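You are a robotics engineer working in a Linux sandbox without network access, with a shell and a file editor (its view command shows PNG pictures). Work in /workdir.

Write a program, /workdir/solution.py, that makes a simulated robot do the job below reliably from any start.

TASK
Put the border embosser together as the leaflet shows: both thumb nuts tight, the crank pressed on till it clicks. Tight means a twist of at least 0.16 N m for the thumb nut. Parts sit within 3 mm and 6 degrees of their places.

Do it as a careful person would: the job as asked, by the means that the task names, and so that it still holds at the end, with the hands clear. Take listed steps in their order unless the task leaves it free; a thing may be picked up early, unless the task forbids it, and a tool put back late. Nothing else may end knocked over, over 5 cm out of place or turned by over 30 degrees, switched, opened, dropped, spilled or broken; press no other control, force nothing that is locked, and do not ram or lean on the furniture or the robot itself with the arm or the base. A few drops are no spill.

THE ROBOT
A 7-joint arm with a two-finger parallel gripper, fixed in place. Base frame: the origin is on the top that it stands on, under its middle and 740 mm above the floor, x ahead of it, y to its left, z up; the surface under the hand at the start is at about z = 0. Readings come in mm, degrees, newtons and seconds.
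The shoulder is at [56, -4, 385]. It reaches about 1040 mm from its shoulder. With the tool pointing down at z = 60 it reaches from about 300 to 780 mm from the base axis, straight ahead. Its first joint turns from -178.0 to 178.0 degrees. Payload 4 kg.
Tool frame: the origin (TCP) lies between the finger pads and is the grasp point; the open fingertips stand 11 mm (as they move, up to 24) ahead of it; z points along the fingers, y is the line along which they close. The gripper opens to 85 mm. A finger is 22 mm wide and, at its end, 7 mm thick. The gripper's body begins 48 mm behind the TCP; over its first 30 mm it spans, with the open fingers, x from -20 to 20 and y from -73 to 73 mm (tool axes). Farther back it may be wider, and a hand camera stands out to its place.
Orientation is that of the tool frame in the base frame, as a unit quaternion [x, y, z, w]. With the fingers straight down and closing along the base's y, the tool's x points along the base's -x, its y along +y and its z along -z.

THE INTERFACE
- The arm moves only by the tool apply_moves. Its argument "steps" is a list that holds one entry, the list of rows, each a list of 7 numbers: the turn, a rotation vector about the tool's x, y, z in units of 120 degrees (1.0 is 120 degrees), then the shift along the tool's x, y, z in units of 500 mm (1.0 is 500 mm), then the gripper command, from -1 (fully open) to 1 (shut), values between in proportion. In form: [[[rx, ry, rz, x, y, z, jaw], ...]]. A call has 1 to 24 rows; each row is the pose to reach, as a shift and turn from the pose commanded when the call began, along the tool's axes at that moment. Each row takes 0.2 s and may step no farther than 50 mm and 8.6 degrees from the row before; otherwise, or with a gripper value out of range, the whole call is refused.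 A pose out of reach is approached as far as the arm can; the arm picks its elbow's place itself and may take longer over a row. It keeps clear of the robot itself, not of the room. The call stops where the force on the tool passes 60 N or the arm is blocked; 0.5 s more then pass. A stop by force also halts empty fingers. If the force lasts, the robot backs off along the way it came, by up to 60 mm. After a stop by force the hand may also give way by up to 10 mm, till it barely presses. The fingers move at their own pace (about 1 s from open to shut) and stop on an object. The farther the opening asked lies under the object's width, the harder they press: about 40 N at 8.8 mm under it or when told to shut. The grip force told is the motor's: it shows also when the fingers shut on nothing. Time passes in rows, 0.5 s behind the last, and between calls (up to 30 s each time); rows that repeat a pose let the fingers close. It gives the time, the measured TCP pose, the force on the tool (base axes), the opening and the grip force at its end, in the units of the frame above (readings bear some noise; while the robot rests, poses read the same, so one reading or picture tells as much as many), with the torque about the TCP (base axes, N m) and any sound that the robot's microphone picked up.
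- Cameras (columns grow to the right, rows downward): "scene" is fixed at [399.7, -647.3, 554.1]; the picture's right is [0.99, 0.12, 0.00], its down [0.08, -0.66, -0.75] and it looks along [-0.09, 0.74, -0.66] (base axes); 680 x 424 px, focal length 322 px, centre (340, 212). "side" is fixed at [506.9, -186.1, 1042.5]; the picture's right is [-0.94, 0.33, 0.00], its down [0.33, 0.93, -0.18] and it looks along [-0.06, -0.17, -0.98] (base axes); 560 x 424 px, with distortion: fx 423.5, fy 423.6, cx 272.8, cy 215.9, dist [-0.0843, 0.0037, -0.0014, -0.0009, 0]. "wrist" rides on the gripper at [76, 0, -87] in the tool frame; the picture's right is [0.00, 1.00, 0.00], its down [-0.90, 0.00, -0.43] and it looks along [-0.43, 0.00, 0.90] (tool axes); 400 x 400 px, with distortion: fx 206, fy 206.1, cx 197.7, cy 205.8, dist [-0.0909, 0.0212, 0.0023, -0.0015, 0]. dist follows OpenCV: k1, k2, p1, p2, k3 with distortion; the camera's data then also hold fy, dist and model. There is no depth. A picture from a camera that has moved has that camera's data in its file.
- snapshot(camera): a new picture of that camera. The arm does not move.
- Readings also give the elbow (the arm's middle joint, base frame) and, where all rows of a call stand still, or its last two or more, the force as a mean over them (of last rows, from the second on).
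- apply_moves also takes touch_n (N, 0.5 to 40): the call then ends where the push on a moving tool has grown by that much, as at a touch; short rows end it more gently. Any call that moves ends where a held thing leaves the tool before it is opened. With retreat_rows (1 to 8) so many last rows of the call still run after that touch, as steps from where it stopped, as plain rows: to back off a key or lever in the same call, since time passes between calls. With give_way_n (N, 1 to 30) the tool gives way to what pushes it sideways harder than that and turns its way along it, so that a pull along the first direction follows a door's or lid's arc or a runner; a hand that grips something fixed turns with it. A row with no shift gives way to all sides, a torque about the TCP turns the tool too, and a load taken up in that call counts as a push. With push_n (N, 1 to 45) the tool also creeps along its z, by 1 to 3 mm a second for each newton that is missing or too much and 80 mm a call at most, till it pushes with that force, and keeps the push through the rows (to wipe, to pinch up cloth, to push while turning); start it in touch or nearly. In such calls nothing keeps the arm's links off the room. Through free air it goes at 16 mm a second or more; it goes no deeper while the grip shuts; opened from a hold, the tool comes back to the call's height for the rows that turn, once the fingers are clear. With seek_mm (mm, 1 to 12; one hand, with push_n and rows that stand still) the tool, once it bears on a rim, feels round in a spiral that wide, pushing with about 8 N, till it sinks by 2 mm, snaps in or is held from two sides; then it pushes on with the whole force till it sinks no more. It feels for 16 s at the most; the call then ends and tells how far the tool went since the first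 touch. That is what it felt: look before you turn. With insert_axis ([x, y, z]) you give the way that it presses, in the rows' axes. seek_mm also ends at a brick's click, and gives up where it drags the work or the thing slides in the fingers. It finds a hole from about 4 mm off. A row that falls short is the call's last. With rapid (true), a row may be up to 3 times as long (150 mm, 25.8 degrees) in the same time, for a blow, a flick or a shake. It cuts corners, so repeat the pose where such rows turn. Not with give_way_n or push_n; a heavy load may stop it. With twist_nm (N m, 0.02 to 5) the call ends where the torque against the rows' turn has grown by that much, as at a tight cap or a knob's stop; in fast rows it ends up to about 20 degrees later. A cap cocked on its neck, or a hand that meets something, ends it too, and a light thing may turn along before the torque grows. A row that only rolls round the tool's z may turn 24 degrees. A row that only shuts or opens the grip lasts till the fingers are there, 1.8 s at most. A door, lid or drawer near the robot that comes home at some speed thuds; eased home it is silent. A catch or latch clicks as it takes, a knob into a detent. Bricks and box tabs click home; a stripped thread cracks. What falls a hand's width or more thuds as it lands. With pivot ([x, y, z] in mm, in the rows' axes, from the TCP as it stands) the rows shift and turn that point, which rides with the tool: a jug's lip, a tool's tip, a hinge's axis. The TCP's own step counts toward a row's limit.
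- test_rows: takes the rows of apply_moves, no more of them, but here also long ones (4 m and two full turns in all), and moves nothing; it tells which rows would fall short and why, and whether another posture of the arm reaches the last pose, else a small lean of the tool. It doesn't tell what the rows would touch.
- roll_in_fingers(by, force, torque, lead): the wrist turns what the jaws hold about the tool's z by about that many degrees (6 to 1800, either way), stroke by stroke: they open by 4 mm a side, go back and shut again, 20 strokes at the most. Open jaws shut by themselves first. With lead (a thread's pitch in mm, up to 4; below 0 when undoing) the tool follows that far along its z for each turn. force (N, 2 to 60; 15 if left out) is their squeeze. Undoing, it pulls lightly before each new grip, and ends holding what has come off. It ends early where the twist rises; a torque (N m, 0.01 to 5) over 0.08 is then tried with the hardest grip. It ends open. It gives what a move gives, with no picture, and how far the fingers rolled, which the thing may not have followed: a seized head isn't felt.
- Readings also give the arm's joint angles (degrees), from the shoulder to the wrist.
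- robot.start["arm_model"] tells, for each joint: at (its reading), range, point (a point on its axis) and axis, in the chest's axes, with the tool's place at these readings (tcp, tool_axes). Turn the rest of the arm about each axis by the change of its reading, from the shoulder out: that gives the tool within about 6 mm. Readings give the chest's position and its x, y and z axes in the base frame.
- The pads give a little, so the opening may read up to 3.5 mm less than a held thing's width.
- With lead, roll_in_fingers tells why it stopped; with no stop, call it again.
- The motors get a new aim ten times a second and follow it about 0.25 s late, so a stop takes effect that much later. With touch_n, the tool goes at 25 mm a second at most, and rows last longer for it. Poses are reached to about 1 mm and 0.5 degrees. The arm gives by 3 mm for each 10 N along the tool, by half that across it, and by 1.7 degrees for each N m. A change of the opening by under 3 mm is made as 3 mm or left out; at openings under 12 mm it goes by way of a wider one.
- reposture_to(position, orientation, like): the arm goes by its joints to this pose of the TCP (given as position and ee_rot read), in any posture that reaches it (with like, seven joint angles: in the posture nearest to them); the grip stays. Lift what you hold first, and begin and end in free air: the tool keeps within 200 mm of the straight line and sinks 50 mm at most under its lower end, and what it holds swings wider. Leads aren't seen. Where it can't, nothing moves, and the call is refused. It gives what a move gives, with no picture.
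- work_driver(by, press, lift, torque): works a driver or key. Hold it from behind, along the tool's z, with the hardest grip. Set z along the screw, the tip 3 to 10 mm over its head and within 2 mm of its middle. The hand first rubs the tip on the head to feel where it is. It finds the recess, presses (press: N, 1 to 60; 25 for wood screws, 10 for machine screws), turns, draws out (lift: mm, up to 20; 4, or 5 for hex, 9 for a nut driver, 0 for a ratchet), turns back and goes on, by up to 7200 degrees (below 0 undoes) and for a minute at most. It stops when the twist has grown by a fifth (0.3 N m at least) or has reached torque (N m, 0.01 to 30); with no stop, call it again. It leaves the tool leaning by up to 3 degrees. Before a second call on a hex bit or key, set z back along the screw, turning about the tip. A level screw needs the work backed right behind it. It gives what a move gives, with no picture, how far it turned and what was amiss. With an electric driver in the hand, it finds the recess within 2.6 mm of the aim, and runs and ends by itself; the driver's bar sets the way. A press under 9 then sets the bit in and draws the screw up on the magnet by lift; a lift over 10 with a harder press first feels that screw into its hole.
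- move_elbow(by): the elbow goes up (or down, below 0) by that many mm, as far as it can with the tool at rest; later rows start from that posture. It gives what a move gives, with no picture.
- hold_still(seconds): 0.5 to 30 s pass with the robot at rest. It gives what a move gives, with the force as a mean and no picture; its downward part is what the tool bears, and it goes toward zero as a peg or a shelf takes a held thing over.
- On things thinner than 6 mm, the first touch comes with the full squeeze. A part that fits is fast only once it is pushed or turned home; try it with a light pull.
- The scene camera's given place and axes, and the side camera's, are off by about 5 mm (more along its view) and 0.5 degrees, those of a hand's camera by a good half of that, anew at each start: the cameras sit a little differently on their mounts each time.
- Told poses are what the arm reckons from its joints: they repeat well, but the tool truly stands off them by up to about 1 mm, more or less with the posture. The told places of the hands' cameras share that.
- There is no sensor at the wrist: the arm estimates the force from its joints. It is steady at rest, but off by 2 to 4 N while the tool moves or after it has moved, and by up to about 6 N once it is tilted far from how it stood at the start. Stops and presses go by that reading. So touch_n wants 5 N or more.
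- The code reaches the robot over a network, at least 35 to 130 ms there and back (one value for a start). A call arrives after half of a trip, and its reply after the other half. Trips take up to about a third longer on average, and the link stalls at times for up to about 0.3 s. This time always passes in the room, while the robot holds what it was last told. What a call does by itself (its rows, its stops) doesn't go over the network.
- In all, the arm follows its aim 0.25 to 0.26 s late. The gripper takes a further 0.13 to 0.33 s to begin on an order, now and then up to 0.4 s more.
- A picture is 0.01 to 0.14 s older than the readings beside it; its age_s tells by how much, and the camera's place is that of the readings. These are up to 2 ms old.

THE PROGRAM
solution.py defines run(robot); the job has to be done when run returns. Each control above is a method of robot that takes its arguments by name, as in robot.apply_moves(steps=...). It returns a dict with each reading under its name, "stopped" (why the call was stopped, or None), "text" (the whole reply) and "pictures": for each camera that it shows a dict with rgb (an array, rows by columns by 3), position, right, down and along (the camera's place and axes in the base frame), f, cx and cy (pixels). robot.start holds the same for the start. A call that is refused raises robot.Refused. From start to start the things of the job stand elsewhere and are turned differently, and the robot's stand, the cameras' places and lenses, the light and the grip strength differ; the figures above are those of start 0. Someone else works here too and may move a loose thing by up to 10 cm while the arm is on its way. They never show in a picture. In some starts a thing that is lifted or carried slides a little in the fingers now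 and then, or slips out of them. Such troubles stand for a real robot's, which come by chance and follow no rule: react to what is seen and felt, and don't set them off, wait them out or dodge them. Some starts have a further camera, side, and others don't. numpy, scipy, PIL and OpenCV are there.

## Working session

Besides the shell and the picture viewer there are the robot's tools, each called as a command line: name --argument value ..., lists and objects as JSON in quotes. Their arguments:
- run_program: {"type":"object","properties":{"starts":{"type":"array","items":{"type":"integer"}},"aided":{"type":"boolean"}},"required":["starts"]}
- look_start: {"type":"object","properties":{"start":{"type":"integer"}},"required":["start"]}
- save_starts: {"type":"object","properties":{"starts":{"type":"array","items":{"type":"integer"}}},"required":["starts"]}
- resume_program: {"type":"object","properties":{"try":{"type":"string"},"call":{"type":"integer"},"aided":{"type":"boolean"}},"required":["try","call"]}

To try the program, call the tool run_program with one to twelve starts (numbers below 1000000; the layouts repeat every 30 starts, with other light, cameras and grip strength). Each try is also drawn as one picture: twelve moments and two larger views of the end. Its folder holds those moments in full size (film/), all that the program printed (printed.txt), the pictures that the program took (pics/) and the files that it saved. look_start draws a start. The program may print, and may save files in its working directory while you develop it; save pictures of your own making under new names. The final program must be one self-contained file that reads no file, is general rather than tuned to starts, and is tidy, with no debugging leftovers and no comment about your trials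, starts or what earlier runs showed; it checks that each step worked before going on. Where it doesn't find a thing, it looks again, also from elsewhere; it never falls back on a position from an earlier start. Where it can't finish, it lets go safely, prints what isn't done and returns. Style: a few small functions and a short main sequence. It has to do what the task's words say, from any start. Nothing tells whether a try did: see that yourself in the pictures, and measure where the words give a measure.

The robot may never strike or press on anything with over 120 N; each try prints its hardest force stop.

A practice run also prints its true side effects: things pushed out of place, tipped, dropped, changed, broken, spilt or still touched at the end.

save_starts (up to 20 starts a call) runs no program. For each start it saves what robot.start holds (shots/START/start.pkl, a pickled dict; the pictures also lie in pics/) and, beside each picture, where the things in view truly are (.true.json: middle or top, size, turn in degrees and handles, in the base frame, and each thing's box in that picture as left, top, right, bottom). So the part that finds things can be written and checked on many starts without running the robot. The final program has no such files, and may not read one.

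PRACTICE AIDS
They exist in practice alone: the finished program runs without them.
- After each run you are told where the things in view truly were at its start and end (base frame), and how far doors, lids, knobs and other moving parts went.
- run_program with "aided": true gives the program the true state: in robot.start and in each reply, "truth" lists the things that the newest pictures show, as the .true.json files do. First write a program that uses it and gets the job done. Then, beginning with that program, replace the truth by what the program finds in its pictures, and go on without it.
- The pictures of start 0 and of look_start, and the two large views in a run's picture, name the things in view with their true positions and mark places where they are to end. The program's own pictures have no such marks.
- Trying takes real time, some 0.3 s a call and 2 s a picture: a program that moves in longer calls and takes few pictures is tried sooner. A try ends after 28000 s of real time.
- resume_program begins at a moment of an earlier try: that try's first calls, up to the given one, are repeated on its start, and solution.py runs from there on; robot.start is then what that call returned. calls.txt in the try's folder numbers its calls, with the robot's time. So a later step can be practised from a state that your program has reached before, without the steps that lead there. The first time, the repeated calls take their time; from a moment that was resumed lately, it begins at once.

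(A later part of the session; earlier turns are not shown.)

```bash
cd /workdir && ls && wc -l src/*.py && diff -r old/src_028 src | head -200
```

```text
b1.py
b2.py
b3.py
b4.py
build.sh
cal.pkl
cams.py
d1.py
d10.py
d11.py
d12.py
d13.py
d14.py
d15.py
d16.py
d17.py
d18.py
d19.py
d2.py
d20.py
d21.py
d22.py
d23.py
d24.py
d25.py
d26.py
d27.py
d28.py
d29.py
d3.py
d30.py
d31.py
d32.py
d33.py
d34.py
d35.py
d4.py
d5.py
d6.py
d6b.py
d7.py
d8.py
d9.py
dev.py
ed.py
g1.py
g2.py
g3.py
geo.py
h1.py
hooks.py
l0
l1
leaf.py
lg.py
lib0.py
mont.py
old
paints.pk
pics
pv.py
res.py
runs
shots
solution.py
src
start0
t1.py
t2.py
t3.py
t4.py
t5.py
t6.py
tab.py
v
w1.py
x0.py
x1.py
x2.py
xlib.py
xmodel.py
  100 src/a_head.py
  163 src/b_shape.py
   86 src/c_parts.py
  282 src/d_view.py
  169 src/e_arm.py
   63 src/f_room.py
  181 src/g_table.py
  136 src/h_plan.py
  247 src/i_work.py
   82 src/j_job.py
 1509 total
diff -r old/src_028/f_room.py src/f_room.py
31a32,36
>     def levels(self):
>         """The heights of the flats on which a thing could lie."""
>         levels, counts = np.unique(np.round(self.heights[4:-4, 4:-4] * 2) / 2, return_counts=True)
>         return levels[counts > 50].tolist()
> 
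diff -r old/src_028/g_table.py src/g_table.py
91,97d90
<     def floors(self, kind, point):
<         """The heights at which a part near this point may lie."""
<         heights = Relief([self.board, self.blocks, self.base, *self.fitted.values()], point, 2, count=int(2 * kind.radius) + 20).heights
<         levels, counts = np.unique(np.round(heights[4:-4, 4:-4] * 2) / 2, return_counts=True)
<         levels = levels[counts > 60].tolist()
<         return levels + [MAT_TOP / 2] * (0 in levels and MAT_TOP in levels)
< 
106c99,105
<         floors = self.floors(kind, point)
---
> 
>         def worth(part):
>             points = apply(part.pose, kind.points)
>             buried = np.mean(points[:, 2] < ground.under(points) - 2.5)
>             return part.share - buried + 0.05 * (part in lying) + 0.025 * (tilt_of(part.pose) < 1)
>         ground = Relief([self.board, self.blocks, self.base, *self.fitted.values()], point, 1, count=int(2 * kind.radius) + 20)
>         floors = ground.levels()
108,109c107,109
<         leaning = fitted([*guesses, *(each.pose for each in lying[:2]), *(best(rests, floors)[0] for rests in kind.leans)], FREE)
<         return max(lying + leaning, key=lambda each: each.share + 0.05 * (each in lying) + 0.025 * (tilt_of(each.pose) < 1))
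---
>         heights = floors + [MAT_TOP / 2] * (0 in floors and MAT_TOP in floors)
>         seeds = [best(rests, heights)[0] for rests in kind.leans + kind.lies[1:] * (heights != floors)]
>         return max(lying + fitted([*guesses, *(each.pose for each in lying[:2]), *seeds], FREE), key=worth)
159c159
<         return share > max(0.18, raised - 0.02) and np.linalg.norm(apply(places[0], kind.middle) - part.middle) < 2.8
---
>         return share > max(0.18, raised - 0.05) and np.linalg.norm(apply(places[0], kind.middle) - part.middle) < 2.8
diff -r old/src_028/i_work.py src/i_work.py
172c172
<         for _ in range(2):
---
>         for touch in (10, 14):
174c174
<                 arm.move(under, 3, touch_n=7)
---
>                 arm.move(under, 3, touch_n=touch)
```

```bash
cd /workdir && cat src/g_table.py
```

```text
# ---------------------------------------------------------------- what is on the table

def find_kit(views):
    """Rough poses of the board with the base and the plate on it, the likeliest first."""
    for view in views:
        view.expect([])
    places = []
    for point in apart(spots(views, "teal", np.eye(4), np.arange(-300, 1000, 8), np.arange(-900, 900, 8), [24], 4), 15, 4):
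        turns = [pose((*point[:2], MAT_TOP), (0, 0, yaw)) for yaw in range(0, 360, 15)]
        places.append(narrow_down(LAID_OUT, views, search(LAID_OUT, views, turns, grid(100, 10))[0], (30, 12)))
    return search(LAID_OUT, views, places, np.zeros((1, 3))) if places else []


class Table:
    """The things found so far, and where they are."""

    def __init__(self, frame):
        self.board, self.blocks, self.base = (Thing(shape, frame) for shape in (BOARD, BLOCKS, BASE))
        self.leaflet = Thing(LEAFLET_ROOM, frame)
        self.room = [Thing(WALL_TOPS, frame), Thing(ROBOT, np.eye(4))]
        self.fitted, self.loose = {}, [Thing(PLATE, frame @ HOLDERS[0].place)]

    @property
    def parts(self):
        return [*self.fitted.values(), *self.loose]

    @property
    def park(self):
        """A tool pose high over the kit."""
        out = (self.board.middle - SHOULDER) * (1, 1, 0)
        return downward(SHOULDER + unit(out) * np.clip(np.linalg.norm(out), 400, 560) - 45 * UP)

    def things(self, but=None):
        return [each for each in (self.board, self.blocks, self.base, self.leaflet, *self.room, *self.parts) if each is not but]

    def show(self, views, but=None):
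        """Tells the views what else they hold."""
        for view in views:
            view.expect(self.things(but))

    def nearest_views(self, views, point, but=None):
        """Up to three views that show the point, the nearest first."""
        showing = [view for view in views if view.at(view.clear, view.project(point))
                   and not any(each.hides(point[None], view.pose[:3, 3])[0] for each in self.things(but))]
        return sorted(showing, key=lambda view: np.linalg.norm(view.pose[:3, 3] - point))[:3]

    def next_to(self, part):
        """The loose parts that lie within a finger's reach of this one, the nearest first."""
        tree = cKDTree(apply(part.pose, part.shape.points)[:, :2])
        gaps = {each: tree.query(apply(each.pose, each.shape.points)[:, :2])[0].min() for each in self.loose if each is not part}
        return sorted((each for each in gaps if gaps[each] < 25), key=gaps.get)

    def missing(self, kind):
        """How many such parts are neither fitted nor clearly seen."""
        sure = [*self.fitted.values(), *(each for each in self.loose if each.share > 0.35)]
        return max(0, STOCK[kind] - sum(each.shape is kind for each in sure))

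    def mat_colour(self, views):
        points = apply(self.board.pose, BOARD.patches[:, :3])
        return np.median(np.vstack([view.at(view.image, pixels)[view.at(view.clear, pixels) > 0]
                                    for view in views for pixels in [view.project(points)]]), axis=0)

    def find_board(self, views):
        self.show(views, self.blocks)
        place = refine(BLOCKS, views, narrow_down(BLOCKS, views, self.board.pose, (30, 4), (6, 1)), LEVEL)
        self.board.pose = self.blocks.pose = place

    def find_leaflet(self, views):
        self.show(views, self.leaflet)
        lean = shift(z=-MAT_TOP) @ spin(x=63.2)
        place = narrow_down(LEAFLET, views, self.board.pose @ shift(y=150) @ lean, (100, 24), (40, 12), (12, 3))
        self.leaflet = Thing(LEAFLET, refine(LEAFLET, views, place, LEVEL))

    def find_base(self, views):
        """Measures the base anew, with all that is fitted to it; tells whether the views show it."""
        self.show(views, self.base)
        best = Thing(BASE, refine(BASE, views, self.base.pose, LEVEL + np.eye(6) / 2, (3, 2, 1.5)))
        best.share = rate(BASE, views, best.pose)
        for stages in (((12, 8), (4, 2)), ((110, 40), (30, 12), (8, 3))):
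            place = refine(BASE, views, narrow_down(BASE, views, self.base.pose, *stages), LEVEL)
            best = max(best, Thing(BASE, place, rate(BASE, views, place)), key=lambda each: each.share + 0.03 * (each is best))
            if best.share > 0.33:
                break
        self.base.share = best.share
        if best.share > 0.25:
            change = levelled(best.pose, MAT_TOP) @ inverse(self.base.pose)
            for each in (self.base, *self.fitted.values()):
                each.pose = change @ each.pose
        return best.share > 0.25

    def fit(self, kind, views, point, guesses=()):
        """The likeliest pose of such a part with its paint near the point; rest and upright are preferred."""
        def best(rests, heights):
            return search(kind, views, shift(*point[:2]) @ rests, grid(40 if kind is PLATE else 18, 2, heights))

        def fitted(places, stiffness):
            places = [refine(kind, views, place, stiffness) for place in places]
            return sorted((Thing(kind, place, rate(kind, views, place)) for place in places), key=lambda each: -each.share)

        def worth(part):
            points = apply(part.pose, kind.points)
            buried = np.mean(points[:, 2] < ground.under(points) - 2.5)
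            return part.share - buried + 0.05 * (part in lying) + 0.025 * (tilt_of(part.pose) < 1)
        ground = Relief([self.board, self.blocks, self.base, *self.fitted.values()], point, 1, count=int(2 * kind.radius) + 20)
        floors = ground.levels()
        lying = fitted([place for rests in kind.lies for floor in floors for place in best(rests, [floor])[:2]], LEVEL)
        heights = floors + [MAT_TOP / 2] * (0 in floors and MAT_TOP in floors)
        seeds = [best(rests, heights)[0] for rests in kind.leans + kind.lies[1:] * (heights != floors)]
        return max(lying + fitted([*guesses, *(each.pose for each in lying[:2]), *seeds], FREE), key=worth)

    def may_hold(self, point):
        """Whether a part can be at this point: not behind the leaflet, and high up only over the base."""
        aside, _, before = apply(inverse(self.leaflet.pose), point)
        return (abs(aside) > 225 or before > 0) and (point[2] < 60 or np.linalg.norm((point - self.base.middle)[:2]) < 90)

    def candidates(self, views):
        """What may be the missing parts, the likeliest first."""
        self.show(views)
        parts = []
        for kind in filter(self.missing, STOCK):
            points = spots(views, kind.paint, self.board.pose, np.arange(-560, 560, 3), np.arange(-240, 340, 3),
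                           (16, 28, 52, 84), 8 if kind is PLATE else 1.7)
            for point in apart(filter(self.may_hold, points), 15, self.missing(kind) + 6):
                near = self.nearest_views(views, point)
                parts += [self.fit(kind, near, point)] if near else []
        return sorted((each for each in parts if each.share > 0.12), key=lambda each: -each.share)

    def is_new(self, part):
        """Whether the part is clear of the base and the known parts."""
        return ((abs(apply(inverse(self.base.pose), part.middle)) > (82, 46, 13.5)).any() and self.may_hold(part.middle * (1, 1, 0))
                and all(np.linalg.norm(part.middle - each.middle) > 13 for each in self.parts))

    def review(self, part, views):
        """Fits a loose part anew, or forgets it; tells whether it is there."""
        self.show(views, part)
        found = self.fit(part.shape, views, apply(part.pose, part.shape.mark), [part.pose])
        part.pose, part.share = found.pose, found.share
        self.loose.remove(part)
        if part.share > 0.22 and self.is_new(part):
            self.loose.append(part)
        return part in self.loose

    def is_gone(self, part, views):
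        """Whether the views show the part's place well, and little of the part in it."""
        views = self.nearest_views(views, part.middle, part)
        if not views:
            return False
        self.show(views, part)
        place = refine(part.shape, views, part.pose, LEVEL + np.eye(6), (2, 1.5))
        found, shown, _ = sum(view.rate(part.shape, place) for view in views)
        return shown > 800 and found < 0.12 * shown

    def sits(self, part, views):
        """Whether the part is at its place, and not a little above it."""
        self.show(views, part)
        kind = part.shape
        places = [refine(kind, views, shift(z=lift) @ part.pose, LEVEL * 0.1 + FREE, (3, 2, 1.5)) for lift in (0, 6)]
        share, raised = (rate(kind, views, place) for place in places)
        return share > max(0.18, raised - 0.05) and np.linalg.norm(apply(places[0], kind.middle) - part.middle) < 2.8

    def free_spots(self, part):
        """Level poses on the mat, in its axes, with room all round and within easy reach."""
        points = apply(self.board.pose, lattice(range(-300, 301, 10), range(-160, 61, 10), [0]))
        others = np.vstack([apply(each.pose, each.shape.points)
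                            for each in (self.blocks, self.base, *self.loose) if each is not part])
        room = cKDTree(others[:, :2]).query(points[:, :2])[0]
        worth = (np.minimum(room, 60) - abs(np.linalg.norm((points - SHOULDER)[:, :2], axis=1) - 470) / 12
                 - np.linalg.norm(points - part.middle, axis=1) / 40)
        points = [points[k] for k in np.argsort(-worth) if room[k] > part.shape.radius + 8]
        return [inverse(self.board.pose) @ pose(point, (0, 0, heading(point - SHOULDER))) for point in apart(points, 60, 3)]


def find_held(kind, view, tool, held):
    """Where a part lies in the fingers (tool axes), given where it lay; it may have slid down."""
    stiffness = np.diag((1.5, 2, 0.7, 10, 1.5, 10)) @ np.kron(np.eye(2), tool[:3, :3].T)
    slid = search(kind, [view], [tool @ held], lattice([0], [0], np.arange(-12, 4, 1.0)))[0]
    places = [refine(kind, [view], place, stiffness, (2.5, 2, 1.5)) for place in (tool @ held, slid)]
    shares = [rate(kind, [view], place) + bonus for place, bonus in zip(places, (0.03, 0))]
    return inverse(tool) @ places[np.argmax(shares)]
```

```bash
cd /workdir && cat src/a_head.py src/b_shape.py src/c_parts.py
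```

```text
"""Assembles the border embosser as its leaflet shows.

Parts are found by fitting their shapes to the edges in the wrist camera's pictures. A part that
lies askew or cannot be taken from straight above is first stood upright at a free place.
Lengths are in mm, angles in degrees, poses are 4 x 4 matrices.
"""
import collections
import contextlib
import functools
import itertools

import cv2
import numpy as np
from scipy.ndimage import maximum_filter1d
from scipy.spatial import cKDTree
from scipy.spatial.transform import Rotation

UP = np.array([0.0, 0.0, 1.0])
MAT_COLOUR = (85, 100, 122)
PALETTE = {  # each paint's colours from shade to highlight, where the mat looks like MAT_COLOUR
    "mat": [(42, 50, 62), MAT_COLOUR, (115, 135, 162)],
    "wood": [(100, 85, 62), (208, 181, 136), (290, 255, 195)],
    "block": [(52, 41, 31), (113, 84, 58), (208, 160, 110), (270, 215, 150)],
    "teal": [(35, 54, 54), (114, 146, 138), (185, 230, 217)],
    "red": [(55, 18, 24), (115, 36, 48), (150, 80, 86), (195, 140, 142)],
    "bronze": [(46, 42, 42), (42, 30, 19), (95, 58, 28), (180, 116, 60), (235, 175, 100), (300, 260, 170)],
    "brass": [(58, 55, 38), (75, 65, 30), (150, 105, 35), (215, 172, 77), (290, 270, 160)],
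    "dark": [(15, 16, 18), (47, 46, 46), (78, 76, 76)],
    "pale": [(100, 100, 100), (170, 168, 164), (300, 300, 295)],
    "steel": [(100, 98, 95), (180, 175, 170), (300, 300, 300)],
}
PAINTS = list(PALETTE)


class Failed(Exception):
    """A step did not work."""


# ---------------------------------------------------------------- poses

def pose(place=(0, 0, 0), turn=(0, 0, 0)):
    """Pose from a place and a rotation vector or matrix."""
    out = np.eye(4)
    turn = np.asarray(turn, float)
    out[:3, :3] = turn if turn.ndim == 2 else cv2.Rodrigues(np.radians(turn))[0]
    out[:3, 3] = place
    return out


def shift(x=0, y=0, z=0):
    return pose((x, y, z))


def spin(x=0, y=0, z=0):
    return pose(turn=(x, y, z))


def inverse(frame):
    return pose(-frame[:3, :3].T @ frame[:3, 3], frame[:3, :3].T)


def apply(frame, points):
    return np.asarray(points, float) @ frame[:3, :3].T + frame[:3, 3]


def turn_of(frame):
    return Rotation.from_matrix(frame[:3, :3]).as_rotvec(degrees=True)


def unit(vector):
    return vector / (np.linalg.norm(vector, axis=-1, keepdims=True) + 1e-12)


def wrap(angle):
    return (angle + 180) % 360 - 180


def heading(vector):
    return np.degrees(np.arctan2(vector[1], vector[0]))


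def tilt_of(frame):
    return np.degrees(np.arccos(np.clip(frame[2, 2], -1, 1)))


def distance(a, b):
    return np.linalg.norm(a[:3, 3] - b[:3, 3])


def levelled(frame, height):
    return pose((*frame[:2, 3], height), (0, 0, heading(frame[:3, 0])))


def axes(y, z):
    """Rotation matrix with this z axis and its y axis as near as can be to the given one."""
    z = unit(np.asarray(z, float))
    x = unit(np.cross(y, z))
    return np.column_stack([x, np.cross(z, x), z])


# ---------------------------------------------------------------- shapes

def steps(low, high, gap, least=2):
    """Middles of equal pieces, each about gap long."""
    count = int(max(least, round((high - low) / gap)))
    return low + (np.arange(count) + 0.5) * (high - low) / count


def lattice(*ranges):
    return np.stack(np.meshgrid(*ranges, indexing="ij"), -1).reshape(-1, len(ranges)).astype(float)


def ring(x, radius, z, gap):
    """Points and tangents of a level circle."""
    angle = steps(0, 2 * np.pi, gap / radius, 10)
    cos, sin, length = np.cos(angle), np.sin(angle), 2 * np.pi * radius / len(angle)
    return np.c_[x + radius * cos, radius * sin, z + 0 * cos, -sin * length, cos * length, 0 * cos]


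def segment(a, b, gap):
    span = np.subtract(b, a, dtype=float)
    share = steps(0, 1, gap / np.linalg.norm(span), 1)[:, None]
    return np.c_[a + share * span, np.tile(span / len(share), (len(share), 1))]


class Box:
    def __init__(self, x, y, width, depth, bottom, top, paint=None):
        self.low = np.array([x - width / 2, y - depth / 2, bottom], float)
        self.high = np.array([x + width / 2, y + depth / 2, top], float)
        self.paint, self.profile = paint, []

    def edges(self, gap):
        corners = sorted(set(itertools.product(*zip(self.low, self.high))))
        return np.vstack([segment(a, b, gap) for a, b in itertools.combinations(corners, 2)
                          if sum(u != v for u, v in zip(a, b)) == 1])

    def patches(self, gap):
        """Points on the surface, with outward normals as long as their patch is large."""
        out = []
        for axis, (side, end) in itertools.product(range(3), ((-1, self.low), (1, self.high))):
            points = lattice(*[[end[k]] if k == axis else steps(self.low[k], self.high[k], gap, 1) for k in range(3)])
            area = np.delete(self.high - self.low, axis).prod() / len(points)
            out.append(np.c_[points, np.tile(np.eye(3)[axis] * side * area, (len(points), 1))])
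        return np.vstack(out)

    def hides(self, points, rays, skin):
        a, b = (self.low + skin - points) / rays, (self.high - skin - points) / rays
        return np.maximum(np.minimum(a, b).max(1), 0) < np.maximum(a, b).min(1)


class Round:
    """A turned piece on an upright axis at x, given by the (radius, height) corners of its flank."""

    def __init__(self, profile, paint=None, x=0.0):
        self.profile, self.paint, self.x = profile, paint, x

    def edges(self, gap):
        return np.vstack([ring(self.x, *corner, gap) for corner in (self.profile[0], self.profile[-1])])

    def patches(self, gap):
        corners = [(0, self.profile[0][1]), *self.profile, (0, self.profile[-1][1])]
        out = []
        for a, b in zip(corners, corners[1:]):
            for r, z, dr, dz in segment(a, b, gap):
                circle = ring(self.x, r, z, gap)
                length = np.linalg.norm(circle[:, 3:], axis=1)
                out.append(np.c_[circle[:, :3], circle[:, 4] * dz, -circle[:, 3] * dz, -dr * length])
        return np.vstack(out)

    def hides(self, points, rays, skin):
        off, flat = points[:, :2] - (self.x, 0), (rays[:, :2] ** 2).sum(1)
        mid = -(off * rays[:, :2]).sum(1) / flat
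        hidden = False
        for (r0, bottom), (r1, top) in zip(self.profile, self.profile[1:]):
            half = np.sqrt(np.maximum(mid ** 2 - ((off ** 2).sum(1) - (min(r0, r1) - skin) ** 2) / flat, 0))
            a, b = (bottom + skin - points[:, 2]) / rays[:, 2], (top - skin - points[:, 2]) / rays[:, 2]
            enter = np.maximum(np.maximum(mid - half, np.minimum(a, b)), 0)
            hidden = hidden | (enter < np.minimum(mid + half, np.maximum(a, b)))
        return hidden


def cylinder(radius, bottom, top, paint=None, x=0.0):
    return Round([(radius, bottom), (radius, top)], paint, x)


def surface(piece, gap):
    return np.vstack([piece.edges(gap)[:, :3], piece.patches(gap)[:, :3]])


class Shape:
    """A solid of boxes and turned pieces, with round holes (x, radius, height) and flat marks on it."""

    def __init__(self, pieces, holes=(), marks=(), gap=2.5):
        self.pieces = pieces
        edges = [each.edges(gap) for each in (*pieces, *marks)] + [ring(*hole, gap) for hole in holes]
        self.edges = np.vstack(edges)
        self.mirrored = np.vstack([(each[:, :3] - each[:, :3].mean(0)) * (k < len(pieces) and pieces[k].paint == "steel")
                                   for k, each in enumerate(edges)])
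        self.flanks = np.vstack([np.zeros((0, 6))] + [segment((each.x, *a), (each.x, *b), gap) for each in pieces
                                                      for a, b in zip(each.profile, each.profile[1:])])
        patches = [each.patches(1.8 * gap) for each in pieces]
        self.hulls = [(each.paint, each.edges(2 * gap + 5)[:, :3] if each.profile else lattice(*zip(each.low, each.high)))
                      for each in pieces]
        self.points = np.vstack([each.edges(gap)[:, :3] for each in pieces] + [each[:, :3] for each in patches])
        self.middle = (self.points.min(0) + self.points.max(0)) / 2
        self.radius = np.linalg.norm(self.points - self.middle, axis=1).max()
        self.patches = np.vstack([np.c_[each, np.full(len(each), PAINTS.index(piece.paint) if piece.paint else -1)]
                                  for piece, each in zip(pieces, patches)])
        for x, radius, z in holes:
            off = self.patches[:, :3] - (x, 0, z)
            self.patches[(np.hypot(off[:, 0], off[:, 1]) < radius) & (abs(off[:, 2]) < 0.1), 6] = -1
        self.patches = self.patches[self.patches[:, 6] >= 0]

    def skin(self):
        """Points close together all over the surface."""
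        return np.vstack([surface(each, 1.8) for each in self.pieces]).astype(np.float32)

    def hides(self, points, eye):
        """Whether the solid stands between each point and the eye (all in its own axes)."""
        rays = eye - points + 1e-9
        return np.any([piece.hides(points, rays, 0.1) for piece in self.pieces], axis=0)

    def outline(self, eye, up):
        """Points and tangents of the edges and contours that show; steel's lower edges mirror the floor."""
        x, r, z, _, dr, dz = self.flanks.T
        cos = (r - dr / dz * (z - eye[2])) / (np.hypot(eye[0] - x, eye[1]) + 1e-6)
        lines = [self.edges[self.mirrored @ up > -1]]
        for side in (1, -1):
            angle = np.arctan2(eye[1], eye[0] - x) + side * np.arccos(np.clip(cos, -1, 1))
            c, s = np.cos(angle), np.sin(angle)
            lines.append(np.c_[x + r * c, r * s, z, dr * c, dr * s, dz][abs(cos) < 1])
        lines = np.vstack(lines)
        return lines[~self.hides(lines[:, :3], eye)]

    def faces(self, eye, up):
        """Points, seen areas and paints of the patches that show; steel is pale only where it faces up."""
        points, normals, paints = self.patches[:, :3], self.patches[:, 3:6], self.patches[:, 6].astype(int)
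        area = (normals * unit(eye - points)).sum(1)
        keep = (area > 0) & ((paints != PAINTS.index("steel")) | (unit(normals) @ up > 0.8))
        keep[keep] = ~self.hides(points[keep], eye)
        return points[keep], area[keep], paints[keep]


class Thing:
    """A shape at a pose in the base frame, with the share of it that the pictures bore out."""

    def __init__(self, shape, place, share=1.0):
        self.shape, self.pose, self.share, self.tries = shape, place, share, 0

    @property
    def middle(self):
        return apply(self.pose, self.shape.middle)

    def hides(self, points, eye):
        ray, off = points.mean(0) - eye, self.middle - eye
        miss = np.linalg.norm(off - ray * np.clip(off @ ray / (ray @ ray), 0, 1))
        if miss > self.shape.radius + np.linalg.norm(np.ptp(points, axis=0)) / 2:
            return np.zeros(len(points), bool)
        back = inverse(self.pose)
        return self.shape.hides(apply(back, points), apply(back, eye))


# ---------------------------------------------------------------- the kit

class Kind(Shape):
    """A sort of loose part: its shape, the paint it is told by and the ways it may lie and be held.

    A hold is (x, lowest z, highest z, width, turn): the line that the pads bear on, and the way they
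    close, in degrees from y. Lies are the (tilt, roll) in which it rests by itself, leans those in which it
    may rest on something. The part looks the same every period degrees about z; 0 means round.
    """

    def __init__(self, name, paint, pieces, holds, holes=(), lies=((90, 0),), leans=(), period=0, reversible=False, gap=2.0):
        super().__init__(pieces, holes, gap=gap)
        self.name, self.paint, self.holds, self.period = name, paint, holds, period
        self.flips = [np.eye(4)] + [shift(z=2 * self.middle[2]) @ spin(x=180)] * reversible
        self.mark = self.patches[self.patches[:, 6] == PAINTS.index(paint), :3].mean(0)
        self.lies, self.leans = [self.all_round(*each) for each in ((0, 0), *lies)], [self.all_round(*each) for each in leans]

    def all_round(self, tilt, roll=0):
        return [self.resting(spin(z=yaw) @ spin(y=tilt) @ spin(z=roll))
                for yaw in range(0, 360 if tilt % 180 else self.period or 1, 10 if self.radius > 40 else 20)]

    def resting(self, turn):
        """Turned so, with its paint over the origin and its lowest point at z = 0."""
        return shift(*-apply(turn, self.mark)[:2], -apply(turn, self.points)[:, 2].min()) @ turn


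def roller(name, paint, length, tilts):
    pieces = [cylinder(3.7, 0, 16.5, "steel"), cylinder(14.8, 16.5, 51.5, paint), cylinder(3.7, 51.5, length, "steel")]
    return Kind(name, paint, pieces, [(0, 18, 50, 30, 0)], leans=[(tilt, 0) for tilt in tilts],
                reversible=length == 68, gap=2.5)


BUSH = Kind("bush", "bronze", [cylinder(7.2, 0, 8, "bronze"), cylinder(11, 8, 16.7, "bronze")],
            [(0, 8, 16.5, 22, 0), (0, 0, 8, 14.5, 0)], [(0, 4, 0), (0, 4, 16.7)],
            [(60, 0), (90, 0), (180, 0)], [(30, 0), (120, 0), (150, 0)])
NUT = Kind("thumb nut", "dark", [cylinder(8, 0, 3.5, "dark"), cylinder(14, 3.5, 14, "dark")], [(0, 4, 14, 28, 0)],
           [(0, 4, 0), (0, 4, 14)], [(90, 0), (180, 0)], [(20, 0), (42, 0), (140, 0)])
BRASS = roller("brass roller", "brass", 86, (55, 72, 108))
RUBBER = roller("rubber roller", "dark", 68, (55, 72))
GUIDE = Kind("strip guide", "pale",
             [Box(0, 0, 20, 12, 0, 13, "pale")] + [Box(x, 0, 8.6, 12, 13, 52, "pale") for x in (5.7, -5.7)],
             [(0, 4, 50, 20, 90), (0, 4, 50, 12, 0)], lies=[(90, 0), (90, 90), (180, 0)], period=180, gap=2.5)
SLEEVE = Kind("spacer sleeve", "steel", [cylinder(9, 0, 46.5, "steel")], [(0, 2, 44.5, 18, 0)],
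              [(0, 4.1, 0), (0, 4.1, 46.5)], reversible=True)
PLATE = Kind("bridge plate", "teal", [Box(0, 0, 152, 30, 0, 8, "teal")], [(x, 0, 8, 30, 0) for x in (0, 24, -24)],
             [(x, r, z) for x, r in ((15.3, 7.4), (-15.3, 7.4), (62, 4.5), (-62, 4.5)) for z in (0, 8)],
             lies=[(90, 90)], period=180, reversible=True, gap=3)
CRANK = Kind("hand crank", "red",
             [cylinder(9.7, 0, 17.2, "steel"), Box(28, 0, 39.5, 10.5, 10.5, 16.5, "steel"),
              Round([(4.8, 16.5), (7, 22), (7, 41), (6, 44.5), (3, 46.3)], "red", x=41)],
             [(0, 0, 17, 20, 0), (0, 0, 17, 20, 180), *((41, 22, 41, 14, turn) for turn in range(0, 360, 90))],
             [(0, 4, 0)], [(90, 86), (90, 274)], [(15, 0), (76, 80), (76, 280), (90, 97), (90, 263)], period=360, gap=2.5)
STOCK = {PLATE: 1, BRASS: 1, RUBBER: 1, CRANK: 1, GUIDE: 2, NUT: 2, BUSH: 4, SLEEVE: 2}

BASE = Shape([Box(0, 0, 164, 92, 0, 16, "teal"), Box(50, -32, 48, 16, 15.7, 16.05, "red"),
              cylinder(4, 16, 84, "steel", 62), cylinder(4, 16, 84, "steel", -62)], [(15.3, 7.6, 16), (-15.3, 7.6, 16)],
             [Box(0, y, 21.4, 13.4, 16, 16) for y in (29, -29)], gap=4)
BOARD = Shape([Box(0, -50, 700, 300, -8, 0, "mat")], gap=15)
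LAID_OUT = Shape([*BOARD.pieces, Box(0, 0, 164, 92, 0, 16, "teal"), Box(0, -102, 152, 30, 10, 18, "teal")], gap=10)
BLOCKS = Shape([Box(170, 30, 32, 32, 0, 17, "block"), Box(-170, 30, 32, 32, 0, 17, "block"),
                Box(40, -102, 8, 36, 0, 10, "block"), Box(-40, -102, 8, 36, 0, 10, "block"),
                Box(22, -163, 8, 18, 0, 11, "block")])
LEAFLET = Shape([Box(0, 148.5, 420, 297, -2, 0, "pale"), Box(0, 87, 420, 2, -172, -170)], gap=10)
LEAFLET_ROOM = Shape([Box(0, 200, 640, 160, 0, 270)], gap=40)
WALL_TOPS = Shape([Box(0, 400, 900, 20, 325, 330), Box(670, 100, 20, 700, 595, 600)], gap=40)
ROBOT = Shape([Box(15, 46, 210, 348, 0, 100, "dark"), cylinder(125, 0, 75, "pale"), cylinder(55, 100, 450, "pale", 60),
               Box(-60, 185, 70, 70, 100, 900, "mat")], gap=20)
MAT_TOP = 8.0

Seat = collections.namedtuple("Seat", "kind place depth aside", defaults=(0, 0))
SEATS = [  # the leaflet's order: where each part sits on the base, how deep it slides, how far aside it comes down
    Seat(BUSH, shift(-15.3, 0, 8), 8), Seat(BUSH, shift(15.3, 0, 8), 8),
    Seat(RUBBER, shift(-15.3, 0, 8.4), 16.5), Seat(BRASS, shift(15.3, 0, 8.4), 16.5, 3),
    Seat(GUIDE, shift(0, 29, 8), 8), Seat(GUIDE, shift(0, -29, 8), 8),
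    Seat(SLEEVE, shift(-62, 0, 16), 68), Seat(SLEEVE, shift(62, 0, 16), 68),
    Seat(PLATE, shift(0, 0, 62.5), 32),
    Seat(BUSH, shift(-15.3, 0, 62.5), 14), Seat(BUSH, shift(15.3, 0, 62.5), 32),
    Seat(NUT, shift(-62, 0, 78.7), 5.3), Seat(NUT, shift(62, 0, 78.7), 5.3),
    Seat(CRANK, shift(15.3, 0, 82.9), 11.5)]
HOLDERS = [Seat(PLATE, shift(0, -102, 10))]
HOLDERS += [Seat(kind, shift(x, 30, 0.5), 16.5) for kind in (BRASS, RUBBER) for x in (170, -170)]
HOLDERS += [Seat(CRANK, shift(22, -163) @ spin(z=yaw) @ shift(-26)) for yaw in range(-150, 181, 30) if yaw != 90]
NUT_RUN, CRANK_RUN = 8.2, 1.0  # a nut is screwed, and the crank pressed, so far down from its seat
PITCH, NUT_TORQUE = 1.25, 0.26
```

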